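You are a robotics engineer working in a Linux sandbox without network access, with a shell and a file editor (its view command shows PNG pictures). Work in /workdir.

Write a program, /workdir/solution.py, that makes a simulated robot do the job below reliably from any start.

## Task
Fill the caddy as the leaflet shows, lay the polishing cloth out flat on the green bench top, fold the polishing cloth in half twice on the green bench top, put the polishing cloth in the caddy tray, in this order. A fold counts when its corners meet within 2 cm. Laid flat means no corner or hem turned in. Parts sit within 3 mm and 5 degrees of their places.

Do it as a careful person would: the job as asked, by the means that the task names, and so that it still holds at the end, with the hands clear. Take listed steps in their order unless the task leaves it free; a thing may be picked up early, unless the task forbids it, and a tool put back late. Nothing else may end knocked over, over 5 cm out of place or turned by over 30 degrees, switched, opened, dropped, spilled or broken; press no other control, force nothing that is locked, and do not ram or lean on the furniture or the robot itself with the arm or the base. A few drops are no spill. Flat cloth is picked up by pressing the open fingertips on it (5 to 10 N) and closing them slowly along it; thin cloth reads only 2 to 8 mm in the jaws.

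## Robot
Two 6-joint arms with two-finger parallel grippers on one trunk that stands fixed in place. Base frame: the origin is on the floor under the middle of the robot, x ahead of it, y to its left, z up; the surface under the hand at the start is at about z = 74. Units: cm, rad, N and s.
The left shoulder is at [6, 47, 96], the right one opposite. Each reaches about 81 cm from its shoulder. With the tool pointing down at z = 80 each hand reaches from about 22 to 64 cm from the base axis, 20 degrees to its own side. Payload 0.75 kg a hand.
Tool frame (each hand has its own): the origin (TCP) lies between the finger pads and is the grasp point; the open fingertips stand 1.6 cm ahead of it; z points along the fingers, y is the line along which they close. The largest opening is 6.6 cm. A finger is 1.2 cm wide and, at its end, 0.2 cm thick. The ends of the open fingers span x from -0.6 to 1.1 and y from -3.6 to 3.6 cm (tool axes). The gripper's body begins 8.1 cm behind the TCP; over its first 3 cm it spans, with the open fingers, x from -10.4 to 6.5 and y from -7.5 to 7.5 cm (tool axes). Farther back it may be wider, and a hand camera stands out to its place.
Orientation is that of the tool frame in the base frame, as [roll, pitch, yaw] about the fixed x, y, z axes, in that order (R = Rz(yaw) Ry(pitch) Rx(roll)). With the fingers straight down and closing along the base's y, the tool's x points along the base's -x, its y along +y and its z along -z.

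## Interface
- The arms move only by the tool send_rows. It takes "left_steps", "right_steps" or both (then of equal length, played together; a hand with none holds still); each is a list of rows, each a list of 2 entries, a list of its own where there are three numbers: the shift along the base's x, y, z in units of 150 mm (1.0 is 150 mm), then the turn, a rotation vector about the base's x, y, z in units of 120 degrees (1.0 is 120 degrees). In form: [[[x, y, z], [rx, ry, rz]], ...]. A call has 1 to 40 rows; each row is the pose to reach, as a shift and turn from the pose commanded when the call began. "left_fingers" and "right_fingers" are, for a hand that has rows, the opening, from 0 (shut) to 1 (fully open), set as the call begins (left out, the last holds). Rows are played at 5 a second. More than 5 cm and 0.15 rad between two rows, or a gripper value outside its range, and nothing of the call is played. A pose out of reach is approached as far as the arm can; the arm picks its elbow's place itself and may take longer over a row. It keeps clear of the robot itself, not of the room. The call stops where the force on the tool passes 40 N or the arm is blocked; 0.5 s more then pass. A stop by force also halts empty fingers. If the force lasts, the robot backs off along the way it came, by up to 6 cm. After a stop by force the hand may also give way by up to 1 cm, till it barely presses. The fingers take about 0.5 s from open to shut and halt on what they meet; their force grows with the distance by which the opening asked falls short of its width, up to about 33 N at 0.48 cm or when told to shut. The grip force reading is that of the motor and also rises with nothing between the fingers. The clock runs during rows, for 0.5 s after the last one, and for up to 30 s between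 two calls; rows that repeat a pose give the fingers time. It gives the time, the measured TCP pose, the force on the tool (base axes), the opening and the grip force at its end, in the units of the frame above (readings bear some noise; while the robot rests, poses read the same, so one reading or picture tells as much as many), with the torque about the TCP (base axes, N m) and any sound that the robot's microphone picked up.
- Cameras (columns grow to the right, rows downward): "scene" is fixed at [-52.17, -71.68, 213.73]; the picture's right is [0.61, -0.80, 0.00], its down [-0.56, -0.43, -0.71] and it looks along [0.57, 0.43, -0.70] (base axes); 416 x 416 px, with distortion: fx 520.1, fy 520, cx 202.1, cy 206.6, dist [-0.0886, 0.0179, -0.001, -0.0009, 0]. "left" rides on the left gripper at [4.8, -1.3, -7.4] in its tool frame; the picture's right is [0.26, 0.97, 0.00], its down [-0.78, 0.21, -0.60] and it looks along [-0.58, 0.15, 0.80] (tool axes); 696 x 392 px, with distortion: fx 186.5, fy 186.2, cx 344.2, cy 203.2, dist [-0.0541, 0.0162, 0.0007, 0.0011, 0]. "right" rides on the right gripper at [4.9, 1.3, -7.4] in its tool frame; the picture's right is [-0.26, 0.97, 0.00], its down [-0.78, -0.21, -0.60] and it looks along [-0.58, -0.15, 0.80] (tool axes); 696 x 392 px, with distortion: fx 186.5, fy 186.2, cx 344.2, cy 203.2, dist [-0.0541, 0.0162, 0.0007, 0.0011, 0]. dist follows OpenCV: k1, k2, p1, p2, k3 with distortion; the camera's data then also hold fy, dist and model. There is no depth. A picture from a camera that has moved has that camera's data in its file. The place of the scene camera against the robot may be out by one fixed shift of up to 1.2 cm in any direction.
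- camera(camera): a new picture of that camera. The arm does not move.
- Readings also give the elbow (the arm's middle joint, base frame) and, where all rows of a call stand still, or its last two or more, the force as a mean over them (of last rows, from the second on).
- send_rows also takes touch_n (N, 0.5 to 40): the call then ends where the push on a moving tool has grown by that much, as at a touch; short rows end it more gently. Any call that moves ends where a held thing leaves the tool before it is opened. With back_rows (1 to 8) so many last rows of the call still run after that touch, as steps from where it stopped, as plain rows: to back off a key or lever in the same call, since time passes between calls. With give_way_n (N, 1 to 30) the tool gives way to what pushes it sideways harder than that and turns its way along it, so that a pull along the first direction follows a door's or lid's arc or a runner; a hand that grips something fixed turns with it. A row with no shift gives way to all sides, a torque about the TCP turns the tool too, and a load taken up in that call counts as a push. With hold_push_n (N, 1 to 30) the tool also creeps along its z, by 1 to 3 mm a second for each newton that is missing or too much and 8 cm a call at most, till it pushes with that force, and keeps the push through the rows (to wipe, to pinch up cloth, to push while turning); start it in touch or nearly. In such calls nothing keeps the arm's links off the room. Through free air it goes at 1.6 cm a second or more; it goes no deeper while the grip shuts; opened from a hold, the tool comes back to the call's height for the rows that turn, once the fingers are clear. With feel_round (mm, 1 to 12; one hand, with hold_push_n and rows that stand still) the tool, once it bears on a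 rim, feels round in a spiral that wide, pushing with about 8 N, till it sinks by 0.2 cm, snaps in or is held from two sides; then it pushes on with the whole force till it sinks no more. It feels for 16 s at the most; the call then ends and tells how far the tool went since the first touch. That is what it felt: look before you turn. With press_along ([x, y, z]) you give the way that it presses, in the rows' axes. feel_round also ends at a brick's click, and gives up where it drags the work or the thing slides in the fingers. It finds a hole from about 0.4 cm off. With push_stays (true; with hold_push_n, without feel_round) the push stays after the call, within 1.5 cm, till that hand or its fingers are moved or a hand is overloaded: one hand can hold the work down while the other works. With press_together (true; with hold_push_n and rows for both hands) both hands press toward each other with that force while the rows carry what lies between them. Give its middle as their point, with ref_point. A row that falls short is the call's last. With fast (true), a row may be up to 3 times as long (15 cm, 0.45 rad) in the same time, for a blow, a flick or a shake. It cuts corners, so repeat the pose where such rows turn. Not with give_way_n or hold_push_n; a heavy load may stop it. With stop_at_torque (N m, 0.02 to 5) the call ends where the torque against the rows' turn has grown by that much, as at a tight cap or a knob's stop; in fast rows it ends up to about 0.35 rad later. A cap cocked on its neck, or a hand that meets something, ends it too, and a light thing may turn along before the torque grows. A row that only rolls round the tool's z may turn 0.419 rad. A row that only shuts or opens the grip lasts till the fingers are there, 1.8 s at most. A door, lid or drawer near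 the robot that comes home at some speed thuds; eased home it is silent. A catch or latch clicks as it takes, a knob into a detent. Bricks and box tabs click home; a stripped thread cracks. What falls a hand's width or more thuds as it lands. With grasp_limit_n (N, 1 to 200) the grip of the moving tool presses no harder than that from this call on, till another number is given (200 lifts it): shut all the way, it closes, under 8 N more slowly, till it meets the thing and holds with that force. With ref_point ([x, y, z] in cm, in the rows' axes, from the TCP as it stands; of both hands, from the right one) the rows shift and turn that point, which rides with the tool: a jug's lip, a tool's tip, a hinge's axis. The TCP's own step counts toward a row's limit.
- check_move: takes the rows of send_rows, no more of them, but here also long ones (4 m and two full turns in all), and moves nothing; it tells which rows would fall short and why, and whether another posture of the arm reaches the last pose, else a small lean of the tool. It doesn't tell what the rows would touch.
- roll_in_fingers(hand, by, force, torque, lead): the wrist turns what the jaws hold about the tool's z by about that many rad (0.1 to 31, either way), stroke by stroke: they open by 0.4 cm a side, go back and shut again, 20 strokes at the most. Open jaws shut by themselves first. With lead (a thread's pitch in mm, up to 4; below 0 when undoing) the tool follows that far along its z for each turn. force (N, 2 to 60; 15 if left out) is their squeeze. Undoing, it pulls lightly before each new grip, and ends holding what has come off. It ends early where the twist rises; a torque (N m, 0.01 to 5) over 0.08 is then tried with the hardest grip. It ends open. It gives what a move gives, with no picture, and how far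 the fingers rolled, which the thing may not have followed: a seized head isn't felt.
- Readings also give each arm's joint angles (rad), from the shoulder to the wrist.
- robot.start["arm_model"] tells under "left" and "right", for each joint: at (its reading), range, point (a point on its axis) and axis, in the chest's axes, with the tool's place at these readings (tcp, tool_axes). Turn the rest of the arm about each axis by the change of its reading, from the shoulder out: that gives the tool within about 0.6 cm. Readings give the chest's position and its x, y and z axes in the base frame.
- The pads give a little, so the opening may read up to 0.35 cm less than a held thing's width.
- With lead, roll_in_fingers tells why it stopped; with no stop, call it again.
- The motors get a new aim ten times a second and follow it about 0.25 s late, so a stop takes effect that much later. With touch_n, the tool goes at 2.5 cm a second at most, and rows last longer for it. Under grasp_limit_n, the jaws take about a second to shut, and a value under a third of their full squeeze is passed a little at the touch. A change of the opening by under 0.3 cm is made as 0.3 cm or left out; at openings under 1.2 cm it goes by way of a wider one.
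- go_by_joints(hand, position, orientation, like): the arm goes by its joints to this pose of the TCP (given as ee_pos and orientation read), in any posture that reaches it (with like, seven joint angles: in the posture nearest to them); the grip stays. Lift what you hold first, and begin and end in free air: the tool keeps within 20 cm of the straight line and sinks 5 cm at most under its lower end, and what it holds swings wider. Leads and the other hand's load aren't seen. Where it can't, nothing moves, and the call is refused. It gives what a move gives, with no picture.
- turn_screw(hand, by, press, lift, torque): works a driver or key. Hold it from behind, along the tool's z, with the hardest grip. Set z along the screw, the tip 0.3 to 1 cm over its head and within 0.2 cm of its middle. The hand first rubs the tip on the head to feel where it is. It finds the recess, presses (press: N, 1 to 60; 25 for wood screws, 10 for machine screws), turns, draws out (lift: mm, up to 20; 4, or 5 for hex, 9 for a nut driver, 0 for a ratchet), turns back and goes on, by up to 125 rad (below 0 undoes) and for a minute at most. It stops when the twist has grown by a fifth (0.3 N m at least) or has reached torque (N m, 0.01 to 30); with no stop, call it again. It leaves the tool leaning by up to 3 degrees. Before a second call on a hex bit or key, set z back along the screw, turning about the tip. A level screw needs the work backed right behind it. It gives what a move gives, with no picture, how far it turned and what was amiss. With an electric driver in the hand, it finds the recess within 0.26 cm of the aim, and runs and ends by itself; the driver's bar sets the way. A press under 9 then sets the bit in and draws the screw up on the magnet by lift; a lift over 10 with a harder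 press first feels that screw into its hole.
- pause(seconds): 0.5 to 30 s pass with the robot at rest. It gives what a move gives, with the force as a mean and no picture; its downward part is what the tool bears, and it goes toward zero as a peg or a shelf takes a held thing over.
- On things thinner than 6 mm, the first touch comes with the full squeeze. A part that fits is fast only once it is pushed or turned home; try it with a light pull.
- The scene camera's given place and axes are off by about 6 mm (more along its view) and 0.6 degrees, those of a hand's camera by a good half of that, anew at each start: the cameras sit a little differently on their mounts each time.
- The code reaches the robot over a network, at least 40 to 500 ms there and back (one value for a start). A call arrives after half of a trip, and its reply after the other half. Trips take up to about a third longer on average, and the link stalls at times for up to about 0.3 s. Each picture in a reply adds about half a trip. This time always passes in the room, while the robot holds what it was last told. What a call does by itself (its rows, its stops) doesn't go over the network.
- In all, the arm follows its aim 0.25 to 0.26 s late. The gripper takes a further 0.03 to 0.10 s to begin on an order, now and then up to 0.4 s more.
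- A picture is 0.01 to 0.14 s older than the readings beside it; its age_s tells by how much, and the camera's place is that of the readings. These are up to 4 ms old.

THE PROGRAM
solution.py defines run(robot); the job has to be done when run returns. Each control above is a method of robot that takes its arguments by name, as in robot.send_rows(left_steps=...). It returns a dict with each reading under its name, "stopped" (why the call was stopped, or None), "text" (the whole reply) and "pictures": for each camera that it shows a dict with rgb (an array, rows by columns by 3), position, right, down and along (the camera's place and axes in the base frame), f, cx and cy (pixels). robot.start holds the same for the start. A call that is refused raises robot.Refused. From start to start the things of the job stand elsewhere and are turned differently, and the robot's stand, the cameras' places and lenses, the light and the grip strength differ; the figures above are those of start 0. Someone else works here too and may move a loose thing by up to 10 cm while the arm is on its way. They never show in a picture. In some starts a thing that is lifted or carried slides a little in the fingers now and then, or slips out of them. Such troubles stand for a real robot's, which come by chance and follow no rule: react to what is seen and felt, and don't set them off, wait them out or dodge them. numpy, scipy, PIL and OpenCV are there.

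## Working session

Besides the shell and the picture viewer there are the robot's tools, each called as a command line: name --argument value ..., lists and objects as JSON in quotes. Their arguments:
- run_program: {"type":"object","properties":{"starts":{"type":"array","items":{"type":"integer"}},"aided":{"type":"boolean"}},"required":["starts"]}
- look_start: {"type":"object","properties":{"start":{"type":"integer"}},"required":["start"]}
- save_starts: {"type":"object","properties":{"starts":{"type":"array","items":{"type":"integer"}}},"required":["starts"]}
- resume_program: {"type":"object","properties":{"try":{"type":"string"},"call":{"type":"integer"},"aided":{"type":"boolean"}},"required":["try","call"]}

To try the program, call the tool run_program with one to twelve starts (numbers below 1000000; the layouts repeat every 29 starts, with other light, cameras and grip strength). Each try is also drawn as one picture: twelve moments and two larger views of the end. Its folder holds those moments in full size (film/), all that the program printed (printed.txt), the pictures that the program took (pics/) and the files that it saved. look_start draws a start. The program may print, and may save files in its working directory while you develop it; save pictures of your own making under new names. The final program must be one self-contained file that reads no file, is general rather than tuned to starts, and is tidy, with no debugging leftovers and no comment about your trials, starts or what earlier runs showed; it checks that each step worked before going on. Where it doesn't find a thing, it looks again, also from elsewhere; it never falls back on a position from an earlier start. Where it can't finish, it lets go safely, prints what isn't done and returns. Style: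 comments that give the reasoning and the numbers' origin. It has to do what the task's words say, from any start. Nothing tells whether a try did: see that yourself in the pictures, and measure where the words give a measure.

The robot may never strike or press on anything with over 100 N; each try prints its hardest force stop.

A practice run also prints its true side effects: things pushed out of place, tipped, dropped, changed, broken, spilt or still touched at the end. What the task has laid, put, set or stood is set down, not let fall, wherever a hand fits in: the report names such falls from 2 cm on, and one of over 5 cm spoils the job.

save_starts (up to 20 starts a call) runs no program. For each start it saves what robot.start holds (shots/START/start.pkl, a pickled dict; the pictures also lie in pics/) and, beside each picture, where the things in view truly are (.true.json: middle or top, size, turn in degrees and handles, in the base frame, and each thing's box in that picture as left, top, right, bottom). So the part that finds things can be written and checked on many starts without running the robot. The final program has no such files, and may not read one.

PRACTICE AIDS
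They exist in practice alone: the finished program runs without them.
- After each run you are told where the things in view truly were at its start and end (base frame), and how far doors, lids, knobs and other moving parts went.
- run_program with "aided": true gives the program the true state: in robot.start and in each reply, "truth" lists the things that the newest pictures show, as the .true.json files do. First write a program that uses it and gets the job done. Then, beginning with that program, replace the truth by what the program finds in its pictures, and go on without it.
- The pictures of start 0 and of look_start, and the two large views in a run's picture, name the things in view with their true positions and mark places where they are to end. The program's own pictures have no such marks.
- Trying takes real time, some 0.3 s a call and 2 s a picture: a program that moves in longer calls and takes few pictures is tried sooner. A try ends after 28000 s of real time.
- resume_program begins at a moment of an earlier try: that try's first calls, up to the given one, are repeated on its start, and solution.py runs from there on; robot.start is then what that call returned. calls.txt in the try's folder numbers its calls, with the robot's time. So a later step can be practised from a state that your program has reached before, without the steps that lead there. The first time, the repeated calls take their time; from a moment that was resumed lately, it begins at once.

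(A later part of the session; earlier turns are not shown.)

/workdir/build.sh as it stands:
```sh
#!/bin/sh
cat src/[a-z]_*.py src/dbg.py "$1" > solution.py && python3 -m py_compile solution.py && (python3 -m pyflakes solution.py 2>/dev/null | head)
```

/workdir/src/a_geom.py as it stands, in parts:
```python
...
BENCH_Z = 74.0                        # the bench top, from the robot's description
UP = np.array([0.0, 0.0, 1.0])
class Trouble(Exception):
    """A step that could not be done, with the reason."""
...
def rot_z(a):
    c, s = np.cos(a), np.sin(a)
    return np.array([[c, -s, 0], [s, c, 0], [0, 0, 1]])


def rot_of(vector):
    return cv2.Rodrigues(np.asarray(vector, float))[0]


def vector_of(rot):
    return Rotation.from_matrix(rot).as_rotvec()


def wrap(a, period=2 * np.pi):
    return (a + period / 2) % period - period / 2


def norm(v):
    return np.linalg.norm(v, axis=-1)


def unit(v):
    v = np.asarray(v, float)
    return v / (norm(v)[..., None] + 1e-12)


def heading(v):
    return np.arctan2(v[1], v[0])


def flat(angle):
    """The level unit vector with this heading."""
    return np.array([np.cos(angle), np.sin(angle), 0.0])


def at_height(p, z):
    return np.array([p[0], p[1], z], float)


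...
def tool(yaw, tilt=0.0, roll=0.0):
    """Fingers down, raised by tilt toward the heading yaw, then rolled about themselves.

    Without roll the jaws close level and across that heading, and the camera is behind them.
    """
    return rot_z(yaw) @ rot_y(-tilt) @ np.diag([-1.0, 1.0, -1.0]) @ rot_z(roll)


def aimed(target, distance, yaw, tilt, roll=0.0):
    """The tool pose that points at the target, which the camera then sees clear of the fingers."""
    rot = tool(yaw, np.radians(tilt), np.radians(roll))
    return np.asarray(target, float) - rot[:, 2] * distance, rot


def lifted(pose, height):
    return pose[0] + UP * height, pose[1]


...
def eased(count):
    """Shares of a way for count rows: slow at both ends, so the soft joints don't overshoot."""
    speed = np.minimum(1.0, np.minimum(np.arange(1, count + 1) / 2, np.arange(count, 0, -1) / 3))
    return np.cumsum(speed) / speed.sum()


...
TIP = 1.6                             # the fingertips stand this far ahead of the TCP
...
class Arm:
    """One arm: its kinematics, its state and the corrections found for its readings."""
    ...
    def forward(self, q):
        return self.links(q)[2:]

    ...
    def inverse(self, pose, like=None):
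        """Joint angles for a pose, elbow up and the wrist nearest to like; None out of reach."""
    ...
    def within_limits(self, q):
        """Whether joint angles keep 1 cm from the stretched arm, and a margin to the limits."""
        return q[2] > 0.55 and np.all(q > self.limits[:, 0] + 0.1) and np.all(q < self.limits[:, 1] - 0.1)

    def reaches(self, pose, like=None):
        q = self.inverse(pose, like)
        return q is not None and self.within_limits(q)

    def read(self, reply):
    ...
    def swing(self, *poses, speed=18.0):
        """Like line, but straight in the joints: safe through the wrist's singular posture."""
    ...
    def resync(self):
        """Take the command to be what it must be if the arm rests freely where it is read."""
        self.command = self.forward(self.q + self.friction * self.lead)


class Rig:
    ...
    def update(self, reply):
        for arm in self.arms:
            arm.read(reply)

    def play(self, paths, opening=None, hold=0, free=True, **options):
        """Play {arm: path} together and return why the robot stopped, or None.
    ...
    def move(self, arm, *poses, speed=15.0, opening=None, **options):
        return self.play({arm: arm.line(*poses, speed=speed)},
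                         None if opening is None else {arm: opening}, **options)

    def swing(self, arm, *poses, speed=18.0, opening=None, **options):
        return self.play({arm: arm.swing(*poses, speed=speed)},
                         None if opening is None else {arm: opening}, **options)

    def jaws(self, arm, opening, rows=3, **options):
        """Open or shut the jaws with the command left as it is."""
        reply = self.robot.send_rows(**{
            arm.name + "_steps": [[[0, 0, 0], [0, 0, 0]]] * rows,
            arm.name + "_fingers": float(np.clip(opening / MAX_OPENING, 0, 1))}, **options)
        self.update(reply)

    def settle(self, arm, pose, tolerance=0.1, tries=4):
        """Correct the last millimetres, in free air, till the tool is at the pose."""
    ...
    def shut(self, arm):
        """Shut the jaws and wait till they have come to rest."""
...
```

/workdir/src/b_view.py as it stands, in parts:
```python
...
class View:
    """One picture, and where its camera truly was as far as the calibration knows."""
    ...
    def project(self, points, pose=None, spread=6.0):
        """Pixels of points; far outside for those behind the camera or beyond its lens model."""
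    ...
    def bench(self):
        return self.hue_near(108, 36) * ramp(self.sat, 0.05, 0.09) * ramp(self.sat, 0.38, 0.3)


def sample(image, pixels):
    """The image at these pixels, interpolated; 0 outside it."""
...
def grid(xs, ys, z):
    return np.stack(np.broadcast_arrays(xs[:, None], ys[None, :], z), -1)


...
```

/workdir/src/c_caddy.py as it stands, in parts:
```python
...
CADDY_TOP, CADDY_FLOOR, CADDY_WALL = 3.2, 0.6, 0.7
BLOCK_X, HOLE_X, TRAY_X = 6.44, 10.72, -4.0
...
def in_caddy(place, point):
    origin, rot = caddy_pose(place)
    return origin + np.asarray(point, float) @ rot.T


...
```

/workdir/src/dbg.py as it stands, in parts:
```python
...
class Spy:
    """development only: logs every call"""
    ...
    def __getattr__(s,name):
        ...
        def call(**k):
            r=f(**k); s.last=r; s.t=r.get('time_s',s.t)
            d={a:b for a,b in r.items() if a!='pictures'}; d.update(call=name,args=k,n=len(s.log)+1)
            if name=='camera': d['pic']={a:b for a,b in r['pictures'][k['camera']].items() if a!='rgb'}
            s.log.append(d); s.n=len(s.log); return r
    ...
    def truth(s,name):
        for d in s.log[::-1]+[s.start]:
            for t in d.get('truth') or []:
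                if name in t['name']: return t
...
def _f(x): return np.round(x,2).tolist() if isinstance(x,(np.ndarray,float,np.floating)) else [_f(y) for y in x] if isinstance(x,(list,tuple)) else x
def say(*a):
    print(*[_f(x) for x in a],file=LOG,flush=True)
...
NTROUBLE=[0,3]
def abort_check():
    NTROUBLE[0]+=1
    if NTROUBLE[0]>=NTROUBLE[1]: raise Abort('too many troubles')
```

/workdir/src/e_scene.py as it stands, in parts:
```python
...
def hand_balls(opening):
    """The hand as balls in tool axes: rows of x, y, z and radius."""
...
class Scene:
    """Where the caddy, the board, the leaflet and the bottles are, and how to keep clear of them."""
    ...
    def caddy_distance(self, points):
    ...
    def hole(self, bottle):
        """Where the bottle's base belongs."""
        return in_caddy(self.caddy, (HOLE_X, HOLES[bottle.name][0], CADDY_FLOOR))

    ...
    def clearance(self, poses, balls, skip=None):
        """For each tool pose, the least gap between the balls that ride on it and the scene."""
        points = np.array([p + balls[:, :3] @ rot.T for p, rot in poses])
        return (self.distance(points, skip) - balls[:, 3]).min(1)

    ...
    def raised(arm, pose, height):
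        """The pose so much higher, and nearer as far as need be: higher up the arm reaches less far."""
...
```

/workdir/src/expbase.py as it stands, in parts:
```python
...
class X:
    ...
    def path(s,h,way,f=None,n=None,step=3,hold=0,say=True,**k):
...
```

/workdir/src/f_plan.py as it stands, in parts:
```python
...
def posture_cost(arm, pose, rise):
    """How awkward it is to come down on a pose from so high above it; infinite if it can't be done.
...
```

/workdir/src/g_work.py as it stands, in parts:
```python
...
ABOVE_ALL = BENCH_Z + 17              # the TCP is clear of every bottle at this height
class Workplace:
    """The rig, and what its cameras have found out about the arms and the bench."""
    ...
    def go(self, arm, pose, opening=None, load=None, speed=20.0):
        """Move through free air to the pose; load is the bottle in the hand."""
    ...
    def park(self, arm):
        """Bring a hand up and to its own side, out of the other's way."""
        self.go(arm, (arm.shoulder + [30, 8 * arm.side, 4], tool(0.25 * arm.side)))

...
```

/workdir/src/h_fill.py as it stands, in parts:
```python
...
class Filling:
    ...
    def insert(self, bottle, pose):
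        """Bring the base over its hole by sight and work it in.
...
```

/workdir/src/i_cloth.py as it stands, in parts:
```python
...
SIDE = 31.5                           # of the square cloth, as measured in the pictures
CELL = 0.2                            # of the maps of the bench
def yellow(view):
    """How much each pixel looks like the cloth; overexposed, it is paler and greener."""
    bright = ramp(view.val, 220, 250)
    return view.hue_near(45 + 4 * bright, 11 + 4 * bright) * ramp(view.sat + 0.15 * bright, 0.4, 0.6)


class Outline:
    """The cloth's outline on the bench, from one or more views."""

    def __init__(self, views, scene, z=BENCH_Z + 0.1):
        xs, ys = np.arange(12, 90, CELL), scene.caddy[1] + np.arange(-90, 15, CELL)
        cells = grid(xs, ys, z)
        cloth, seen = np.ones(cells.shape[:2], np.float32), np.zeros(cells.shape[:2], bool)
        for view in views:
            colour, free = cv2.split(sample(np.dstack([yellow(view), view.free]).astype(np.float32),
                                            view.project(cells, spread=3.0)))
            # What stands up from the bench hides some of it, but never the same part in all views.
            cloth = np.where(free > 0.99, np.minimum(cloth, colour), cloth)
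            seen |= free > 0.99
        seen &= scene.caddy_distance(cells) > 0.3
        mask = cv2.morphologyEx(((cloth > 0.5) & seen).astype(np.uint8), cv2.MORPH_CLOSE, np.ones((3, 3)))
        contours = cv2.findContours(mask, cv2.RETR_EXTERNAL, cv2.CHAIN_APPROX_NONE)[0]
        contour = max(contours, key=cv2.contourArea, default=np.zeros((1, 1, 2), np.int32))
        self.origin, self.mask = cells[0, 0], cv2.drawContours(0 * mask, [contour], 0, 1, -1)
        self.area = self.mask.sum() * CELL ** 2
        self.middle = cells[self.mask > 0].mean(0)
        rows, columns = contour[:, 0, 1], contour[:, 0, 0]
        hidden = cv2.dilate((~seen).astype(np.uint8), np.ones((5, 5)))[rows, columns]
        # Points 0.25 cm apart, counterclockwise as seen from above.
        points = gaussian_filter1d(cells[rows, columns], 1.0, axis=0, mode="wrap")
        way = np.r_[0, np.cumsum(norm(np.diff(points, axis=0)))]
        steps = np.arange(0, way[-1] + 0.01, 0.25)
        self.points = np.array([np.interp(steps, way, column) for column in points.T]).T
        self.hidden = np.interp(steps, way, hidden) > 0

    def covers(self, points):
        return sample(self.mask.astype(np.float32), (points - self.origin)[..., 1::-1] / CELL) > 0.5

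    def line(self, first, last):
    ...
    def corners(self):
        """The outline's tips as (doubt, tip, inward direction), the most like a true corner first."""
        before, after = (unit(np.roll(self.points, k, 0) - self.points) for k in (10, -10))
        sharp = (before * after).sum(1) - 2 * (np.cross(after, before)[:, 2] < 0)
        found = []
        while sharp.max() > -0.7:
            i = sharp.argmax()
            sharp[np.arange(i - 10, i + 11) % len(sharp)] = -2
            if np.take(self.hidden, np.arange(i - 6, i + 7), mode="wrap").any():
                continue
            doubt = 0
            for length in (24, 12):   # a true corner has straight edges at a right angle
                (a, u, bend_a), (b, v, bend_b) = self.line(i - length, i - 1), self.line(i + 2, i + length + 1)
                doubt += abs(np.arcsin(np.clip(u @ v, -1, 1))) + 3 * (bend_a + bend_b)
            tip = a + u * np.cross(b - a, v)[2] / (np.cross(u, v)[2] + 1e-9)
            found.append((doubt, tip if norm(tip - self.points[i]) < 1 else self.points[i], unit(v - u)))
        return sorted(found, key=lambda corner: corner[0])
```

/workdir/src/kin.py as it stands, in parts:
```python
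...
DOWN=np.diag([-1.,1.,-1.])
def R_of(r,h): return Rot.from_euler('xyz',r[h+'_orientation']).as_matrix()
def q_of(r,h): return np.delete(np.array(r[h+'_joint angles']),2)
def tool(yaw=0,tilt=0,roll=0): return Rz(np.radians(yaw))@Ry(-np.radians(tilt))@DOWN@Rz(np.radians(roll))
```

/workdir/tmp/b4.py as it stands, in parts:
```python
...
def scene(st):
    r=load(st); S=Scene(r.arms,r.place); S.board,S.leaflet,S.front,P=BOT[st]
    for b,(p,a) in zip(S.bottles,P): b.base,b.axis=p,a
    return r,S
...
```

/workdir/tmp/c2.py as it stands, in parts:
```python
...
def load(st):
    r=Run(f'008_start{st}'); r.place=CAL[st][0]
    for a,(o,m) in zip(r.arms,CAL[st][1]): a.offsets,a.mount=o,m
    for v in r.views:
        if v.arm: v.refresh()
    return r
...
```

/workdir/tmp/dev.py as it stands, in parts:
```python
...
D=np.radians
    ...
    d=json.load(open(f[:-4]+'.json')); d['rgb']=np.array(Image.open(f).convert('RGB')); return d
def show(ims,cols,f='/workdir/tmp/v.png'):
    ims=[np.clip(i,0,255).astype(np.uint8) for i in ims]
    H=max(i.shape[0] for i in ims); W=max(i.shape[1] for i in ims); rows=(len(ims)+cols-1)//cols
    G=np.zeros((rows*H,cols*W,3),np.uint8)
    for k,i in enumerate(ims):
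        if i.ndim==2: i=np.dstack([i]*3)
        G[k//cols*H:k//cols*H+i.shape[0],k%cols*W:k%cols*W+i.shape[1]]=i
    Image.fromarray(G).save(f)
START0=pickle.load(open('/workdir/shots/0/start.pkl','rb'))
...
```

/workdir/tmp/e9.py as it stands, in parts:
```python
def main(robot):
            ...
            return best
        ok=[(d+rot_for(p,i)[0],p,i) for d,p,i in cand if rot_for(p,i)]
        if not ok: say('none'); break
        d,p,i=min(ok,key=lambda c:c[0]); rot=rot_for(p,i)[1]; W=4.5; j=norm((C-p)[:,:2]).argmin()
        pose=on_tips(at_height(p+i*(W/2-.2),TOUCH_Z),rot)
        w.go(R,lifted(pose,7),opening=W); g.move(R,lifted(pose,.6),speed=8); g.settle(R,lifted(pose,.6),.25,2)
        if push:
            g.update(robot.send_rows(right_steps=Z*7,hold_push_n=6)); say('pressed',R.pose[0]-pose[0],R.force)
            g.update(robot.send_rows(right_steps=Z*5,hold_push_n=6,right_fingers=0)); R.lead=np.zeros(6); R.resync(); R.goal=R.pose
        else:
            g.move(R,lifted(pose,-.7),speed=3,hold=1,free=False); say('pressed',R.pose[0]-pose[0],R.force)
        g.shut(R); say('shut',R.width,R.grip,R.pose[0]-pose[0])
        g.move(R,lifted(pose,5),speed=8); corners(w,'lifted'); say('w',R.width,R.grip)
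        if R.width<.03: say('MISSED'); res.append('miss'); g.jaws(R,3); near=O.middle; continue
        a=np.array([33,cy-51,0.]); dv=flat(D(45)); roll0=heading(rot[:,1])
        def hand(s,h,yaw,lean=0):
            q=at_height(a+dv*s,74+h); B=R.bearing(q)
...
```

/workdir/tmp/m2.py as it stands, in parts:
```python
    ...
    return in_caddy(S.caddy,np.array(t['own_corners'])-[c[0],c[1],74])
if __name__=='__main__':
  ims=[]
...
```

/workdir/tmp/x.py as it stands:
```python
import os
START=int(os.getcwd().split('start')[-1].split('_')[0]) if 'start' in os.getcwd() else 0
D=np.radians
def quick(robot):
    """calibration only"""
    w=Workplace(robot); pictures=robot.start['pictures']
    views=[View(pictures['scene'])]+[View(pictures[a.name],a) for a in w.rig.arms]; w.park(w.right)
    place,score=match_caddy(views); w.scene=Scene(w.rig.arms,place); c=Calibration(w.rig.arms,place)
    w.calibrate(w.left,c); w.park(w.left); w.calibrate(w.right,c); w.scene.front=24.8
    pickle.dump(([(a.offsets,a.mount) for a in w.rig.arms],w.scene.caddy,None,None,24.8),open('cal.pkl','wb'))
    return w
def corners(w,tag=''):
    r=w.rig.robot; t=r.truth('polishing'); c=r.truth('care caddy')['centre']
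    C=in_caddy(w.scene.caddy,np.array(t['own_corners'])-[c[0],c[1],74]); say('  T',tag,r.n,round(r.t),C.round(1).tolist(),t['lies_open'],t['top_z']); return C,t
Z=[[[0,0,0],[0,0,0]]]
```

```bash
cd /workdir && grep -h -A1 "pressed" runs/012_start{147,208,268,330}/log.txt | grep -v "^--" | cut -c1-110 | paste - - ; python3 - <<'E'
import pickle
L=pickle.load(open('/workdir/runs/012_start147/log.pkl','rb'))
i=[k for k,e in enumerate(L) if 'hold_push_n' in e['args']][2]
for e in L[i-1:i+6]:
    print(e['n'],e['call'],e.get('time_s'),e.get('right_ee_pos'),e.get('right_force'),e.get('right_gripper_width'),e.get('right_grip_force'),e['stopped'],[l for l in e['text'].split('\n') if ':' not in l or 'push' in l])
E
```

```text
pressed [0.4, 0.24, 0.23] [-2.6, -1.4, 7.5]	shut 0.47 2.1 [0.56, 0.21, 0.19]
pressed [0.02, 0.02, 0.14] [-2.5, -1.1, 12.2]	shut 0.23 22.5 [0.04, 0.06, 0.17]
pressed [0.08, -0.04, 0.14] [-0.2, -1.0, 8.4]	shut 0.31 3.0 [0.1, 0.15, 0.17]
pressed [0.28, 0.1, -0.02] [-6.9, -4.2, 9.5]	shut 0.34 6.5 [0.72, -0.27, -0.01]
pressed [0.1, 0.04, -0.08] [-6.9, -4.0, 9.5]	shut 0.23 32.4 [0.28, 0.16, -0.08]
pressed [0.32, 0.06, -0.04] [-6.4, -4.4, 10.0]	shut 0.25 33.2 [0.18, 0.74, -0.03]
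pressed [0.03, 0.06, 0.5] [0.1, 0.0, 10.2]	shut 0.21 33.2 [0.35, -0.43, 0.45]
pressed [0.19, 0.05, 0.24] [-4.9, -3.1, 8.4]	shut 0.18 33.0 [0.45, 0.22, 0.27]
pressed [0.03, -0.08, 0.38] [-1.8, -2.3, 11.1]	shut 0.0 2.9 [-0.01, 0.05, 0.37]
pressed [0.01, -0.12, 0.3] [-1.6, -1.0, 10.4]	shut 0.35 20.9 [0.1, 0.04, 0.3]
pressed [0.05, -0.02, 0.3] [-4.9, -4.9, 10.1]	shut 0.32 3.1 [0.09, 0.12, 0.27]
pressed [-0.01, 0.06, 0.13] [-4.0, -2.1, 12.0]	shut 0.27 21.1 [0.01, 0.36, 0.18]
56 send_rows 124.1 [40.08, -28.94, 76.35] [1.5, 1.2, 3.0] 4.49 0.0 None []
57 send_rows 126.2 [40.12, -28.92, 75.76] [-2.5, -1.1, 12.2] 4.41 0.1 None []
58 send_rows 128.5 [40.14, -28.88, 75.79] [-2.7, -0.5, 9.3] 0.23 23.0 None []
59 send_rows 129.8 [40.14, -28.88, 75.79] [-1.1, 0.0, 9.2] 0.23 23.3 None []
60 send_rows 130.9 [40.14, -28.88, 75.79] [-2.3, -1.2, 9.6] 0.23 22.5 None []
61 send_rows 132.6 [39.82, -29.09, 80.15] [-0.4, 0.3, -5.6] 0.23 23.3 None []
62 send_rows 137.1 [33.54, -31.69, 121.07] [1.6, 0.0, -3.4] 0.23 22.4 None []
```

```bash
cd /workdir && python3 - <<'E'
s=open('src/i_cloth.py').read()
s=s.replace('''        self.origin, self.mask = cells[0, 0], cv2.drawContours(0 * mask, [contour], 0, 1, -1)
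        self.area = self.mask.sum() * CELL ** 2
        self.middle = cells[self.mask > 0].mean(0)
''','''        mask = cv2.drawContours(0 * mask, [contour], 0, 1, -1)
        self.area, self.middle, self.origin = mask.sum() * CELL ** 2, cells[mask > 0].mean(0), cells[0, 0]
        inside, outside = (cv2.distanceTransform(m, cv2.DIST_L2, cv2.DIST_MASK_PRECISE) for m in (mask, 1 - mask))
        self.depths = (inside - outside + 0.5 - mask) * CELL
''')
s=s.replace('''    def covers(self, points):
        return sample(self.mask.astype(np.float32), (points - self.origin)[..., 1::-1] / CELL) > 0.5
''','''    def depth(self, points):
        """How far the points lie inside the outline; negative outside."""
        return sample(self.depths + 50, (points - self.origin)[..., 1::-1] / CELL) - 50

    def inward(self, i):
        return np.cross(UP, self.line(i - 8, i + 9)[1])
''')
s=s.replace('''"""The outline's tips as (doubt, tip, inward direction), the most like a true corner first."""''','''"""The outline's tips as (doubt, tip, inward direction, index), the likest to a corner first."""''')
s=s.replace("self.points[i], unit(v - u)))","self.points[i], unit(v - u), i))")
s+='''
    def quadrangle(self):
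        """Near left, near right, far right and far left corner, and the outline's worst gap to them."""
        box = cv2.boxPoints(cv2.minAreaRect(self.points[:, :2].astype(np.float32)))
        box = np.c_[box, self.points[:4, 2]]
        box = box[np.argsort([wrap(heading(p - box.mean(0)) - np.radians(270)) for p in box])]
        lines = []
        for a, b in zip(box, np.roll(box, -1, 0)):
            first, last = (norm(self.points - (a + (b - a) * share)).argmin() for share in (0.12, 0.88))
            lines.append(self.line(first, first + max((last - first) % len(self.points), 3))[:2])
        corners = np.array([crossing(*lines[i - 1], *lines[i]) for i in range(4)])
        return corners, np.abs(self.depth(np.linspace(corners, np.roll(corners, -1, 0), 40))).max()

    def shift_in(self, view, near, radius, guess=np.zeros(3)):
        """How far a new view shows the outline round a point to have shifted, and how well it fits.

        Shifts within 4 cm of the guess are tried. The fit is 1 if all that is seen agrees.
        """
        steps = CELL * np.arange(-20 - int(radius / CELL), 21 + int(radius / CELL))
        cells = grid(near[0] + steps, near[1] + steps, self.origin[2])
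        colour, free = cv2.split(sample(np.dstack([yellow(view), view.free]).astype(np.float32),
                                        view.project(cells + guess, spread=3.0)))
        depth, seen = self.depth(cells[20:-20, 20:-20]), np.float32(free > 0.99)
        pattern = np.float32(np.sign(depth) * (np.abs(depth) < 1.5) * (norm(cells[20:-20, 20:-20] - near) < radius))
        agree = cv2.matchTemplate((2 * colour - 1) * seen, pattern, cv2.TM_CCORR)
        fit = agree / np.maximum(cv2.matchTemplate(seen, np.abs(pattern), cv2.TM_CCORR), 0.4 * np.abs(pattern).sum() + 1)
        shifts = grid(CELL * np.arange(-20, 21), CELL * np.arange(-20, 21), 0.0)
        best = np.unravel_index((fit - 0.01 * norm(shifts)).argmax(), fit.shape)
        return guess + shifts[best], fit[best]
'''
s=s.replace("tip = a + u * np.cross(b - a, v)[2] / (np.cross(u, v)[2] + 1e-9)","tip = crossing(a, u, b, v)")
s=s.replace('''class Outline:''','''def crossing(a, u, b, v):
    """Where two level lines meet, each given as a point and a direction."""
    return a + u * np.cross(b - a, v)[2] / (np.cross(u, v)[2] + 1e-9)


class Outline:''')
open('src/i_cloth.py','w').write(s)
E
cat > src/j_hands.py <<'E'


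# ---------------------------------------------------------------- handling the cloth

TOUCH_Z = BENCH_Z + 0.2               # of a fingertip that touches the cloth
PINCH = 4.2                           # the opening that a pinch begins with


def on_tips(spot, rot):
    """The tool pose whose fingertips' lowest edge is at the spot."""
    return spot - rot @ [0.25 + 0.85 * np.clip(-5 * rot[2, 0], -1, 1), 0, TIP], rot


class Pinch:
    """A way for one hand to pinch the cloth up at a point of its outline."""

    def __init__(self, arm, tip, inward, spot, yaw, tilt, opening=PINCH):
        self.arm, self.tip, self.inward, self.spot = arm, tip, inward, spot
        self.yaw, self.tilt, self.opening = yaw, tilt, opening

    @property
    def pose(self):
        return on_tips(at_height(self.spot, TOUCH_Z), tool(self.yaw, self.tilt))

    @property
    def fingers(self):
        return self.spot + np.outer([1, -1], flat(self.yaw + np.pi / 2)) * self.opening / 2

    def yaw_for(self, inward, flipped):
        """The hand's heading that leaves the cloth untwisted when it runs inward from the jaws."""
        return self.yaw + wrap(heading(inward) - heading(self.inward) - np.pi * flipped)


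class Handling:
    """Looking at the cloth, pinching it up, carrying it and letting it go."""

    def __init__(self, work):
        self.work, self.rig, self.scene = work, work.rig, work.scene
        self.left, self.right = work.left, work.right

    def view_of(self, arm, target, distance=34):
        """A picture with the target in the middle of the part that the fingers leave free."""
        bearing = arm.bearing(target)
        target = at_height(target, BENCH_Z) + flat(bearing) * 0.28 * distance
        for tilt in (5, 15, 25, 35, 45, 55, 65):
            pose = aimed(target, distance, bearing, tilt)
            if arm.reaches(pose):
                break
        self.work.go(arm, pose, opening=0, speed=26)
        return self.rig.look(arm)

    def survey(self, near):
        """The cloth's outline, from as many views as it takes to see all of it."""
        views, targets = [], []
        elsewhere = [np.array([x, self.scene.caddy[1] + y, BENCH_Z]) for y in (-50, -28, -72) for x in (36, 56)]
        for _ in range(8):
            targets.append(at_height(near, BENCH_Z))
            views.append(self.view_of(self.right, near))
            outline = Outline(views, self.scene)
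            unseen = outline.points[outline.hidden] if outline.area > 40 else np.array(elsewhere)
            gaps = norm(unseen[:, None] - targets).min(1)
            if gaps.max(initial=0) < 5:
                break
            # Aimed beyond the hidden stretch, the next view shows what the cloth has there.
            near = unseen[gaps.argmax()] + 4 * unit(unseen[gaps.argmax()] - outline.middle) * (outline.area > 40)
        outline.views = views  # say(
        if outline.area <= 40:
            raise Trouble("the cloth was not found on the bench")
        return outline

    def rate(self, pinch):
        """How awkward a pinch is; infinite if the hand can't make it."""
        cost = posture_cost(pinch.arm, pinch.pose, 6) + pinch.tilt
        if np.isfinite(cost) and pinch.spot[0] > self.scene.front + 1:
            balls = hand_balls(pinch.opening)
            gap = self.scene.clearance([lifted(pinch.pose, 0.5)], balls[balls[:, 2] < -0.9])[0]
            if gap > 0.8 and self.scene.caddy_distance(pinch.fingers).min() > 1.2:
                return cost
        return np.inf

    def best_pinch(self, arm, outline, tip, inward, turns=(0, 25, -25, 50, -50, 90), toward=None, opening=PINCH):
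        """The cost and the best pinch at a tip, the jaws turned by so many degrees from inward.

        Unturned, the outer finger stands beside the cloth, as a wall that the inner finger
        pushes it up against; else both stand on it. toward is the hand's favoured heading.
        """
        near = (tip + grid(*[np.arange(-5, 5.1, 0.2)] * 2, 0.0)).reshape(-1, 3)
        best = (np.inf, None)
        for turn in np.radians(turns):
            across, spot = flat(heading(inward) + turn), tip + inward * (opening / 2 - 0.2)
            if turn:
                depth = np.minimum(*(outline.depth(near + across * side * opening / 2) for side in (1, -1)))
                spot = near[(norm(near - tip) + 10 * np.maximum(0.5 - depth, 0)).argmin()]
            for side in (1, -1):
                yaw = arm.bearing(spot) + wrap(heading(across) + side * np.pi / 2 - arm.bearing(spot))
                for tilt in np.radians([0, 8, 16, 24, 32, 40]):
                    pinch = Pinch(arm, tip, inward, spot, yaw, tilt, opening)
                    cost = self.rate(pinch) + 0.3 * (turn != 0)
                    if toward is not None:
                        cost += 0.3 * abs(wrap(yaw - toward))
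                    if cost < best[0]:
                        best = (cost, pinch)
        return best

    def take(self, pinch, outline, radius=5.0):
        """Press the open fingertips on the cloth and shut them along it."""
        arm, rig, tip, spot = pinch.arm, self.rig, pinch.tip, pinch.spot
        for attempt in range(3):
            self.work.go(arm, lifted(pinch.pose, 6), opening=pinch.opening)
            # Shutting drags the whole cloth along, so it is looked at anew before each pinch.
            shift, fit = outline.shift_in(rig.look(arm), tip, radius, pinch.tip - tip)
            say("  hover", arm.name, rig.robot.n, shift[:2], fit, "yaw", np.degrees([pinch.yaw, pinch.tilt, wrap(pinch.yaw + np.pi / 2 - heading(pinch.inward), np.pi)]).round(), true_tip(self, tip + shift))
            if fit < 0.3:
                raise Trouble("the cloth is not where it was")
            pinch.tip, pinch.spot = tip + shift, spot + shift
            above = lifted(pinch.pose, 0.5)
            if not arm.reaches(above):
                raise Trouble("the cloth has slid out of reach")
            rig.move(arm, above, speed=9, hold=1)
            rig.settle(arm, above, 0.25, 2)
            for _ in range(3):
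                before = arm.pose[0][2]
                rig.jaws(arm, pinch.opening, rows=6, hold_push_n=6, press_along=[0, 0, -1])
                if arm.force[2] > 6 or arm.pose[0][2] > before - 0.1:
                    break
            say("  pressed", arm.pose[0] - pinch.pose[0], arm.force)  # say(
            rig.jaws(arm, 0, rows=5, hold_push_n=6, press_along=[0, 0, -1])
            rig.shut(arm)
            say("  shut", arm.pose[0] - pinch.pose[0], arm.width, arm.grip)  # say(
            arm.lead = np.zeros(6)
            arm.resync()
            arm.goal = arm.pose
            rig.move(arm, lifted(pinch.pose, 2.2), speed=6, hold=1)
            say("  up", arm.width, arm.grip, rig.robot.t)
            if self.holds(arm):
                return
        raise Trouble("the cloth couldn't be pinched up")

    @staticmethod
    def holds(arm):
        """Empty jaws read 0.00 and one layer of the cloth 0.06 cm."""
        return 0.03 < arm.width < 2.5

    @staticmethod
    def holding(arm, spot, yaw):
        """Joint angles that bring the fingertips to the spot, tilted no more than the reach asks."""
        bearing = arm.bearing(spot)
        upright = tool(bearing + np.clip(wrap(yaw - bearing), -2.5, 2.5))
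        best = (np.inf, None)
        for tilt in np.radians(np.arange(0, 90, 3)):
            pose = on_tips(spot, rot_of(np.cross(flat(bearing), UP) * tilt) @ upright)
            q = arm.inverse(pose)
            if q is not None and arm.within_limits(q):
                best = min(best, (tilt + 4 * max(0.8 - q[2], 0) + 4 * max(0.35 - q[4], 0), q), key=lambda b: b[0])
        if best[1] is None:
            raise Trouble(f"the {arm.name} hand can't reach {np.round(spot)}")
        return best[1]

    def carry(self, ways, speed=12.0, hold=1):
        """Lead the hands in step along {arm: [(fingertips' spot, heading), ...]}."""
        dense = {}
        for arm, way in ways.items():
            p, rot = arm.pose
            now = p - on_tips(np.zeros(3), rot)[0]
            yaw = heading(rot_of(np.cross(rot[:, 2], -UP)) @ rot[:, 1]) - np.pi / 2
            keys = np.array([[*spot, arm.bearing(spot) + wrap(turn - arm.bearing(spot))] for spot, turn in [(now, yaw), *way]])
            dense[arm] = np.vstack([np.linspace(a, b, 6)[1:] for a, b in zip(keys, keys[1:])])
        qs = {arm: np.array([arm.angles] + [self.holding(arm, key[:3], key[3]) for key in keys])
              for arm, keys in dense.items()}
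        spans = [[max(norm(b[0] - a[0]) / (speed / 5), norm(vector_of(b[1] @ a[1].T)) / 0.11, 1e-6)
                  for a, b in zip(map(arm.forward, q), map(arm.forward, q[1:]))] for arm, q in qs.items()]
        ends = np.r_[0, np.cumsum(np.max(spans, axis=0))]
        shares = eased(int(np.ceil(ends[-1] + 1.5))) * ends[-1]
        stopped = self.rig.play({arm: np.array([np.interp(shares, ends, column) for column in q.T]).T
                                 for arm, q in qs.items()}, hold=hold)
        if stopped: say("  carry stopped", stopped, [(a.pose[0], a.q, a.force) for a in ways])
        if stopped and any(norm(arm.pose[0] - arm.forward(q[-1])[0]) > 1.5 for arm, q in qs.items()):
            raise Trouble(f"the hands were stopped: {stopped}")
        if not all(self.holds(arm) for arm in ways):
            raise Trouble("the cloth has slipped out")

    def release(self, outwards):
        """Open {arm: direction} and draw back that way, which brushes the pinched bit flat."""
        for arm in outwards:
            self.rig.jaws(arm, 3.0)
        self.rig.play({arm: arm.swing(*[self.scene.raised(arm, (arm.goal[0] + way * out, arm.goal[1]), up)
                                        for out, up in ((2.0, 0.2), (3.5, 1.5), (3.5, 7))], speed=8)
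                       for arm, way in outwards.items()})
E
cat > src/k_fold.py <<'E'


# ---------------------------------------------------------------- spreading and folding the cloth

NEAR_X = 27.5                         # where the spread cloth's near edge is to lie


def mirrored(direction, normal):
    return direction - 2 * normal * (direction @ normal)


class Folding(Handling):
    """Spreads the cloth, folds it twice and lays it in the tray."""

    def __init__(self, work):
        super().__init__(work)
        # The cloth's left edge: clear of the caddy, and where both hands reach it.
        self.edge = min(self.scene.caddy[1] - 15, 0.0)
        self.near = np.array([48, self.scene.caddy[1] - 53, BENCH_Z])
        self.random = np.random.default_rng(0)

    def spot(self, x, across, height):
        """A point so far to the right of the cloth's left edge and so high over the bench."""
        return np.array([x, self.edge - across, BENCH_Z + height])

    def look(self, tag=""):
        self.work.park(self.left)
        outline = self.survey(self.near)
        self.near = outline.middle
        corners, gap = outline.quadrangle()
        dump(self, outline, tag); say("LOOK", tag, self.rig.robot.n, self.rig.robot.t, len(outline.views), round(outline.area / SIDE ** 2, 3), norm(corners - np.roll(corners, 1, 0)), gap, true_cloth(self))
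        return outline

    @staticmethod
    def measures(outline, long, short):
        """The outline's corners if it is a clean rectangle of that size, else None."""
        corners, gap = outline.quadrangle()
        sides = norm(corners - np.roll(corners, -1, 0))
        square = abs(norm(corners[0] - corners[2]) - norm(corners[1] - corners[3])) < 2.5
        if square and gap < 1.2 and np.abs(sides - [long, short] * 2).max() < 1.2:
            return corners
        return None

    def pairs(self, outline, tips):
        """Places (cost, for the left hand, for the right hand) from which the cloth hangs open."""
        count = len(outline.points)
        for doubt, tip, inward, i in tips:
            for other, *there, _ in tips:       # two neighbouring corners
                chord = np.linspace(tip, there[0], 20)
                off = abs(norm(there[0] - tip) - SIDE)
                if off < 5:
                    yield doubt + other + 0.3 * off + 0.2 * np.abs(outline.depth(chord)).mean(), (tip, inward), there
            # With a corner and a point about a side's length on, the corner's other hem hangs free.
            for way in (1, -1):
                run = (i + way * np.arange(count)) % count
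                j = run[np.argmax(norm(outline.points[run] - tip) > 27)]
                if j != i and not outline.hidden[j]:
                    hem, chord = unit(outline.points[run[20]] - tip), unit(outline.points[j] - tip)
                    yield 1.8 + 2 * doubt + np.arccos(np.clip(hem @ chord, -1, 1)), (tip, inward), (outline.points[j], outline.inward(j))

    def spread_more(self, outline, unrest):
        """Make the move that promises to lay the cloth out best; unrest varies the choice."""
        tips = outline.corners()[:6]
        options = []
        if outline.area > 0.35 * SIDE ** 2:
            for cost, first, second in sorted(self.pairs(outline, tips), key=lambda pair: pair[0])[:14]:
                left = self.best_pinch(self.left, outline, *first)
                right = self.best_pinch(self.right, outline, *second) if left[1] else left
                if right[1] and right[1].spot[1] < left[1].spot[1] + 3:
                    options.append((cost + 0.5 * (left[0] + right[0]), [left[1], right[1]]))
        for doubt, tip, inward, _ in tips:
            cost, pinch = self.best_pinch(self.right, outline, tip, inward)
            if pinch:
                options.append((5.0 + 0.5 * (doubt + cost), [pinch]))
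        if not options:
            raise Trouble("no hand reaches the cloth")
        cost, pinches = min(options, key=lambda option: option[0] + unrest * self.random.random())
        say(" choice", cost, [(p.arm.name, p.tip[:2], true_tip(self, p.tip)) for p in pinches], sorted(round(float(o[0]), 1) for o in options)[:5])
        if len(pinches) == 2:
            self.take_both(*pinches, outline)
            self.lay_from_both(*pinches)
        else:
            self.take(pinches[0], outline)
            self.draw_out(pinches[0])

    def draw_out(self, pinch):
        """Let the cloth hang from the right hand and draw it out along the bench.

        The lowest point is always a corner, and it comes to lie free where the left hand reaches.
        """
        arm, way, length = self.right, flat(np.radians(-50)), SIDE * np.sqrt(2) - 4
        start = self.spot(34, 2, 0)
        yaw = pinch.yaw_for(-way, False)
        yaw = min((yaw, yaw + np.pi), key=lambda turn: abs(wrap(turn - arm.bearing(start))))
        self.carry({arm: [(at_height(0.7 * pinch.spot + 0.3 * start, BENCH_Z + 27), pinch.yaw), (start + UP * (length + 3), yaw)]}, 20, hold=5)
        self.carry({arm: [(start + way * along + UP * up, yaw)
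                          for along, up in ((1, length - 1), (length - 3, 3), (length, 1.2))]}, 14)
        self.release({arm: way})
        self.near = start + way * 18

    def take_both(self, left, right, outline):
        self.take(left, outline)
        # Some slack, for the right hand's pinch to drag the cloth with.
        self.carry({self.left: [(at_height(left.spot + 2.5 * unit(right.spot - left.spot), BENCH_Z + 2.2), left.yaw)]}, 6)
        tips = right.tip, right.spot
        self.take(right, outline)
        return tips

    def lay_from_both(self, left, right):
        """Let the cloth hang taut between the hands and draw it out toward the robot."""
        span = self.span
        line, goal = unit(right.tip - left.tip), flat(-np.pi / 2)
        turn = wrap(heading(goal) - heading(line))
        flipped = np.cross(line, left.inward + right.inward)[2] < 0
        inwards = [rot_z(turn) @ (mirrored(p.inward, np.cross(UP, line)) if flipped else p.inward) for p in (left, right)]
        yaws = [p.yaw_for(inward, flipped) for p, inward in zip((left, right), inwards)]

        def ways(*stations):
            return {p.arm: [(self.spot(x, 3 + across, height), yaw) for x, height in stations]
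                    for p, across, yaw in zip((left, right), (0, span), yaws)}

        middle, near, length = (left.spot + right.spot) / 2, NEAR_X + 3, SIDE - 3
        hang = ways((near + length + 2, length + 4))
        for pinch, side, yaw in zip((left, right), (-1, 1), yaws):
            # The line between the hands turns on the way up, at the same length.
            hang[pinch.arm][:0] = [
                (at_height(middle + (self.spot(48, 3 + span / 2, 0) - middle) * share + side * rot_z(turn * share) @ line * span / 2,
                           BENCH_Z + height), pinch.yaw + (yaw - pinch.yaw) * share)
                for share, height in ((0, 8), (0.15, 18), (0.55, 28), (1, length + 4))]
        self.carry(hang, 16, hold=5)
        say("  hang", span, flipped, np.degrees(yaws).round(), true_cloth(self))  # say(
        self.carry(ways((near + length + 1.5, length + 0.5), (near + 3.5, 2), (near, 1)), 11)
        say("  laid", true_cloth(self))  # say(
        self.release({p.arm: -inward for p, inward in zip((left, right), inwards)})
        self.near = self.spot(NEAR_X + 10, SIDE / 2, 0)

    def spread(self):
        """Lay the cloth out flat; returns its outline and the pinches for its near corners."""
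        for attempt in range(10):
            outline = self.look("spread")
            corners = self.measures(outline, SIDE, SIDE)
            if corners is not None:
                pinches = [self.best_pinch(arm, outline, corners[i], unit(corners[i + 2] - corners[i]), (0,), toward)[1]
                           for arm, i, toward in ((self.left, 0, np.radians(-135)), (self.right, 1, np.radians(135)))]
                if all(pinches):
                    return outline, corners, pinches
            try:
                self.spread_more(outline, 0.3 * max(attempt - 2, 0))
            except Trouble as trouble:
                say("TROUBLE", trouble); abort_check()
                self.let_go()
        raise Trouble("the cloth was not laid out flat")

    def let_go(self):
        """After a mishap: lower what is still held onto the bench, open the jaws and rise."""
        for arm in self.rig.arms:
            if self.holds(arm) and arm.grip > 1.5:
                p = arm.pose[0]
                spot = np.array([np.clip(p[0], 33, 48), min(p[1], self.edge - 6), BENCH_Z + 3])
                try:
                    self.carry({arm: [(at_height(spot, max(p[2] - TIP, spot[2])), arm.bearing(spot)), (spot, arm.bearing(spot))]})
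                except Trouble:
                    pass
            self.rig.jaws(arm, 4.0)
            if arm.pose[0][2] < ABOVE_ALL:
                self.rig.swing(arm, self.scene.raised(arm, arm.pose, ABOVE_ALL - arm.pose[0][2]), speed=12)

    def fold_once(self, outline, corners, pinches):
        """Both hands bring the near corners onto the far ones.

        The left hand can't reach the far corner where it lies, past the bottles, so the cloth is
        first drawn nearer by the lifted corners.
        """
        self.take_both(*pinches, outline)
        span, half = self.span, SIDE / 2 - 3
        sides = [(SIDE - span) / 2, (SIDE + span) / 2]
        inwards = [flat(np.radians(-135)), flat(np.radians(135))]
        yaws = [p.yaw_for(inward, True) for p, inward in zip(pinches, inwards)]

        def ways(*stations):
            return {p.arm: [(self.spot(x, across, height), p.yaw + (yaw - p.yaw) * share) for x, height, share in stations]
                    for p, across, yaw in zip(pinches, sides, yaws)}

        self.carry(ways((NEAR_X + 1, 5, 0), (NEAR_X - 1.5, half + 0.5, 0.2)), 8)
        say("  drawn", true_cloth(self))  # say(
        fold = NEAR_X + 3.8
        self.carry(ways((fold, half - 1, 0.6), (fold + 0.55 * half, 0.62 * half, 1)), 8, hold=2)
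        say("  over", true_cloth(self))  # say(
        targets = []
        for pinch, corner, across in zip(pinches, corners[[3, 2]], (0, SIDE)):
            guess = (self.spot(fold + SIDE / 2, across, 0) - corner) * [1, 1, 0]
            shift, fit = outline.shift_in(self.rig.look(pinch.arm), corner, 3.5, guess)
            say("  far corner", self.rig.robot.n, (shift - guess)[:2], fit, true_tip(self, corner + shift))
            targets.append(corner + (shift if fit > 0.6 else guess))
        middle, line = np.mean(targets, axis=0), unit(targets[1] - targets[0])
        back = np.cross(line, UP)
        self.carry({p.arm: [(at_height(middle + line * side * span / 2 + back * short, BENCH_Z + height), yaw)
                            for short, height in ((4.5, 3.5), (2.8, 1.2))]
                    for p, side, yaw in zip(pinches, (-1, 1), yaws)}, 6)
        say("  placed", true_cloth(self))  # say(
        self.release({p.arm: -inward for p, inward in zip(pinches, inwards)})
        self.near = middle + back * SIDE / 4

    def fold_again(self, outline, corners):
        """The right hand brings the right end, both its layers, onto the left end."""
        arm, half = self.right, SIDE / 2 - PINCH
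        start, end = (corners[1] + corners[2]) / 2, (corners[0] + corners[3]) / 2
        way = unit(end - start)
        pinch = self.best_pinch(arm, outline, start, way, (0,), 0.0)[1]
        if not pinch:
            raise Trouble("the right hand can't reach the cloth's end")
        self.take(pinch, outline, 10.0)
        middle = at_height((start + end) / 2 - way * 2, BENCH_Z)
        self.carry({arm: [(middle + 0.9 * half * (UP * np.sin(a) - way * np.cos(a)), pinch.yaw) for a in np.radians([35, 65, 90, 110])]}, 8, hold=2)
        shift, fit = outline.shift_in(self.rig.look(arm), end + way * 4, 10.0, -2 * way)
        say("  end", self.rig.robot.n, shift[:2], fit, true_cloth(self))
        end = at_height(end + (shift if fit > 0.6 else -2 * way), BENCH_Z)
        self.carry({arm: [(end - way * short + UP * height, pinch.yaw) for short, height in ((7.5, 6), (5, 3), (PINCH - 0.3, 1.4))]}, 6)
        say("  placed", true_cloth(self))  # say(
        self.release({arm: way})
        self.near = end - way * SIDE / 4

    def put_in_tray(self, outline, corners):
        """The left hand takes the folded cloth by its open end and lays it into the tray."""
        arm, length = self.left, SIDE / 2 - PINCH
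        start = (corners[0] + corners[3]) / 2
        inward = unit((corners[1] + corners[2]) / 2 - start)
        pinch = self.best_pinch(arm, outline, start, inward, (0,), 0.0, 5.0)[1]
        if not pinch:
            raise Trouble("the left hand can't reach the folded cloth")
        self.work.park(self.right)
        self.take(pinch, outline, 10.0)
        way = flat(self.scene.caddy[2] + np.pi / 2)
        yaw = pinch.yaw_for(-way, False)
        first = in_caddy(self.scene.caddy, (TRAY_X, -SIDE / 4 - 0.5, CADDY_FLOOR))
        high = length + CADDY_TOP + 3
        self.carry({arm: [(at_height(pinch.spot + inward * 5, BENCH_Z + high), yaw), (first + UP * high, yaw)]}, 8, hold=4)
        say("  over tray", true_cloth(self)); self.rig.look()  # say(
        self.carry({arm: [(first + way * along + UP * up, yaw) for along, up in ((0, length + 0.5), (length - 2, 2.5), (length, 1.4))]}, 7)
        say("  placed", true_cloth(self))  # say(
        self.release({arm: 0.3 * way})
E
python3 - <<'E'
s=open('/workdir/src/k_fold.py').read()
s=s.replace('''    def take_both(self, left, right, outline):
        self.take(left, outline)
''','''    def take_both(self, left, right, outline):
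        """Pinch with both hands; returns how far apart they hold the cloth taut."""
        span = norm(left.fingers[:, None] - right.fingers).min() - 0.3
        self.take(left, outline)
''').replace('''        tips = right.tip, right.spot
        self.take(right, outline)
        return tips
''','''        self.take(right, outline)
        return span
''').replace('''            self.take_both(*pinches, outline)
            self.lay_from_both(*pinches)
''','''            self.lay_from_both(*pinches, self.take_both(*pinches, outline))
''').replace('''def lay_from_both(self, left, right):''','''def lay_from_both(self, left, right, span):''').replace('''        span = self.span
''','').replace('''        self.take_both(*pinches, outline)
        span, half = self.span, SIDE / 2 - 3
''','''        span, half = self.take_both(*pinches, outline), SIDE / 2 - 3
''')
open('/workdir/src/k_fold.py','w').write(s)
E
cat >> src/dbg.py <<'E'
def true_corners(f):
    r=f.rig.robot; t=r.truth('polishing'); c=r.truth('care caddy')
    if not t or not c: return None,None
    if not hasattr(r,'frame'): r.frame=(f.scene.caddy.copy(),np.array([*c['centre'][:2],74]),rot_z(np.radians(c['yaw']+90)))
    return in_caddy(r.frame[0],(np.array(t['own_corners'])-r.frame[1])@r.frame[2]),t
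def true_cloth(f):
    C,t=true_corners(f)
    return '' if C is None else f"T{(C-[0,0,74]).round(1).tolist()} open {t['lies_open']} top {t['top_z']}".replace(', ',',')
def true_tip(f,p):
    C,t=true_corners(f)
    if C is None: return ''
    i=norm((C-p)[:,:2]).argmin(); return f"c{i} {(p-C[i])[:2].round(1).tolist()}"
def dump(f,O,tag):
    """top view of a survey"""
    half,sc=25,6; m=np.array([45,f.edge-17]); n=2*half*sc; a=half-np.arange(n)/sc
    cells=grid(m[0]+a,m[1]+a,74.1); im=np.zeros((n,n,3),np.float32)
    for v in O.views[::-1]:
        u=v.project(cells); k=sample(v.free,u)>.99; im[k]=sample(v.rgb,u)[k]
    px=lambda p:(int((m[1]+half-p[1])*sc),int((m[0]+half-p[0])*sc))
    for p,h in zip(O.points[::3],O.hidden[::3]): cv2.circle(im,px(p),0,(255,0,0) if h else (0,0,255))
    for d,t,i,_ in O.corners()[:5]: cv2.putText(im,f'{d:.1f}',px(t-1.5*i),0,.4,(0,0,0))
    C=true_corners(f)[0]
    for k,c in enumerate([] if C is None else C): cv2.circle(im,px(c),3+k,(255,0,255) if c[2]<74.4 else (255,255,255))
    cv2.putText(im,f'{START} {f.rig.robot.n} {tag}',(2,12),0,.45,(255,255,255))
    cv2.imwrite(f'top_{f.rig.robot.n:04d}.png',np.clip(im,0,255).astype(np.uint8)[...,::-1])
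import os
START=int(os.getcwd().split('start')[-1].split('_')[0]) if 'start' in os.getcwd() else 0
E
cat > tmp/e10.py <<'E'
def main(robot):
    NTROUBLE[1]=4
    w=quick(robot); w.scene.leaflet=np.array([68,w.scene.caddy[1],0.])
    for b in w.scene.bottles: b.base,b.axis=w.scene.hole(b),UP
    F=Folding(w); O,C,P=F.spread(); print('flat',robot.t,end=' ')
    F.fold_once(O,C,P); O=F.look('fold1'); C=O.quadrangle()[0]; print('f1',F.measures(O,SIDE,SIDE/2) is not None,end=' ')
    F.fold_again(O,C); O=F.look('fold2'); C=O.quadrangle()[0]; print('f2',F.measures(O,SIDE/2,SIDE/2) is not None,end=' ')
    F.put_in_tray(O,C); say('END',true_cloth(F)); F.view_of(w.left,in_caddy(w.scene.caddy,(TRAY_X,0,0)),26); w.park(w.left); print(robot.t)
E
cat tmp/x.py tmp/e10.py > tmp/e.py; ./build.sh tmp/e.py
```

```text
(no output)
```

```bash
cd /workdir && cat > tmp/mock.py <<'E'
import sys; sys.path.insert(0,'/workdir/tmp')
from dev import *
os.makedirs('/tmp/mock',exist_ok=True); os.chdir('/tmp/mock')
exec(open('/workdir/src/dbg.py').read())
QUIET=[False]
def say(*a):
    if not QUIET[0]: print(*[_f(x) for x in a])
class Mock:
    Refused=RuntimeError
    def __init__(s):
        s.start=START0; s.arms={n:Arm(n,START0) for n in('left','right')}; s.t=0; s.poly=None; s.minq4=9; s.on=None; s.w={'left':6.6,'right':6.6}; s.scene=None; s.gap=99
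    def reply(s):
        r=dict(stopped=None,text='',time_s=s.t)
        for n,a in s.arms.items():
            p,R=a.pose; r.update({n+'_ee_pos':p,n+'_orientation':Rotation.from_matrix(R).as_euler('xyz'),n+'_joint angles':np.insert(a.q,2,0),n+'_gripper_width':s.w[n],n+'_grip_force':20,n+'_force':[0,0,9]})
        return r
    def send_rows(s,**k):
        for n,a in s.arms.items():
            if n+'_fingers' in k: s.w[n]=k[n+'_fingers']*6.6 or (.2 if a.pose[0][2]<79 or s.w[n]==.2 else 0)
            if n+'_steps' in k:
                p,R=a.pose; assert len(k[n+'_steps'])<=40
                for d,r in k[n+'_steps']:
                    q=a.inverse((p+np.array(d)*15,rot_of(np.array(r)*D(120))@R),a.q)
                    if q is None: print('  MOCK unreachable',n,p+np.array(d)*15); continue
                    if np.abs(q-a.q).max()>.45: print('  MOCK jump',n,a.q,q,a.pose[0])
                    if abs(q[5])>3: print('  MOCK q5',n,q)
                    a.q=q
                    if s.scene:
                        b=hand_balls(s.w[n]); g=s.scene.clearance([a.pose],b[b[:,2]<-3])[0]
                        if g<1: print('  MOCK gap',n,round(g,1),a.pose[0])
                        A=[x.pose[0]+b[:,:3]@x.pose[1].T for x in s.arms.values()]; g=(norm(A[0][:,None]-A[1])-b[:,3]-b[:,3:]).min()
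                        if g<1: print('  MOCK hands',round(g,1),a.pose[0])
                rows=len(k[n+'_steps'])
        s.t+=rows/5+.7; return s.reply()
    def camera(s,camera):
        pic=dict(START0['pictures'][camera])
        if camera!='scene':
            a=s.arms[camera]; a.width=s.w[camera]; v=View(pic,a); im=np.zeros((392,696,3),np.uint8); im[:]=(130,150,125)
            u=v.project(np.linspace(s.poly,np.roll(s.poly,-1,0),30).transpose(1,0,2).reshape(-1,3),spread=30); u=u[u[:,0]>-9e3]
            if len(u): cv2.fillPoly(im,[(u*16).astype(np.int32)],(235,180,40),cv2.LINE_AA,4)
            pic['rgb']=im
        return dict(pictures={camera:pic})
def poly(*p): return np.c_[np.array(p,float),np.full(len(p),74.1)]
def rect(x0,x1,y0,y1): return poly((x0,y0),(x0,y1),(x1,y1),(x1,y0))
def setup(cy):
    m=Mock(); w=Workplace(Spy(m))
    for a in w.rig.arms: a.friction*=0
    w.scene=m.scene=Scene(w.rig.arms,np.array([44.3,cy,0])); w.scene.front=24.8; w.scene.leaflet=np.array([67,cy,0.])
    for b in w.scene.bottles: b.base,b.axis=w.scene.hole(b),UP
    w.park(w.right); return m,w,Folding(w)
if __name__=='__main__':
  for cy in map(int,sys.argv[1:]):
    print('=====',cy); m,w,F=setup(cy); e=F.edge
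    for P in (poly((47,cy-42),(40,cy-49),(38,cy-58),(50,cy-63),(56,cy-53),(53,cy-48)), poly((34,e-2),(30,e-20),(58,e-37),(60,e-34),(52,e-5)),poly((28,e),(28,e-22),(52,e-33),(57,e-12))):
        m.poly=P; t=time.time(); O=F.look('x'); t1=time.time(); F.spread_more(O,0); print('cpu',t1-t,time.time()-t1)
    m.poly=rect(27.5,59,e,e-31.5); O,C,P=F.spread(); print(C)
    look=F.rig.look
    def hook(arm=None):
        if arm and m.w['left']==m.w['right']==.2: m.poly=rect(31,47.5,e+.5,e-31)
        return look(arm)
    F.rig.look=hook; F.fold_once(O,C,P); O=F.look('1'); C=O.quadrangle()[0]; F.fold_again(O,C)
    m.poly=rect(31,47,e,e-16); O=F.look('2'); F.put_in_tray(O,O.quadrangle()[0]); print(m.t)
E
python3 tmp/mock.py 14 2>&1 | cut -c1-200
```

```text
===== 14
Traceback (most recent call last):
  File "/workdir/tmp/mock.py", line 55, in <module>
    m.poly=P; t=time.time(); O=F.look('x'); t1=time.time(); F.spread_more(O,0); print('cpu',t1-t,time.time()-t1)
                               ~~~~~~^^^^^
  File "/workdir/src/k_fold.py", line 31, in look
    dump(self, outline, tag); say("LOOK", tag, self.rig.robot.n, self.rig.robot.t, len(outline.views), round(outline.area / SIDE ** 2, 3), norm(corners - np.roll(corners, 1, 0)), gap, true_cloth(self)
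    ^^^^
NameError: name 'dump' is not defined
```

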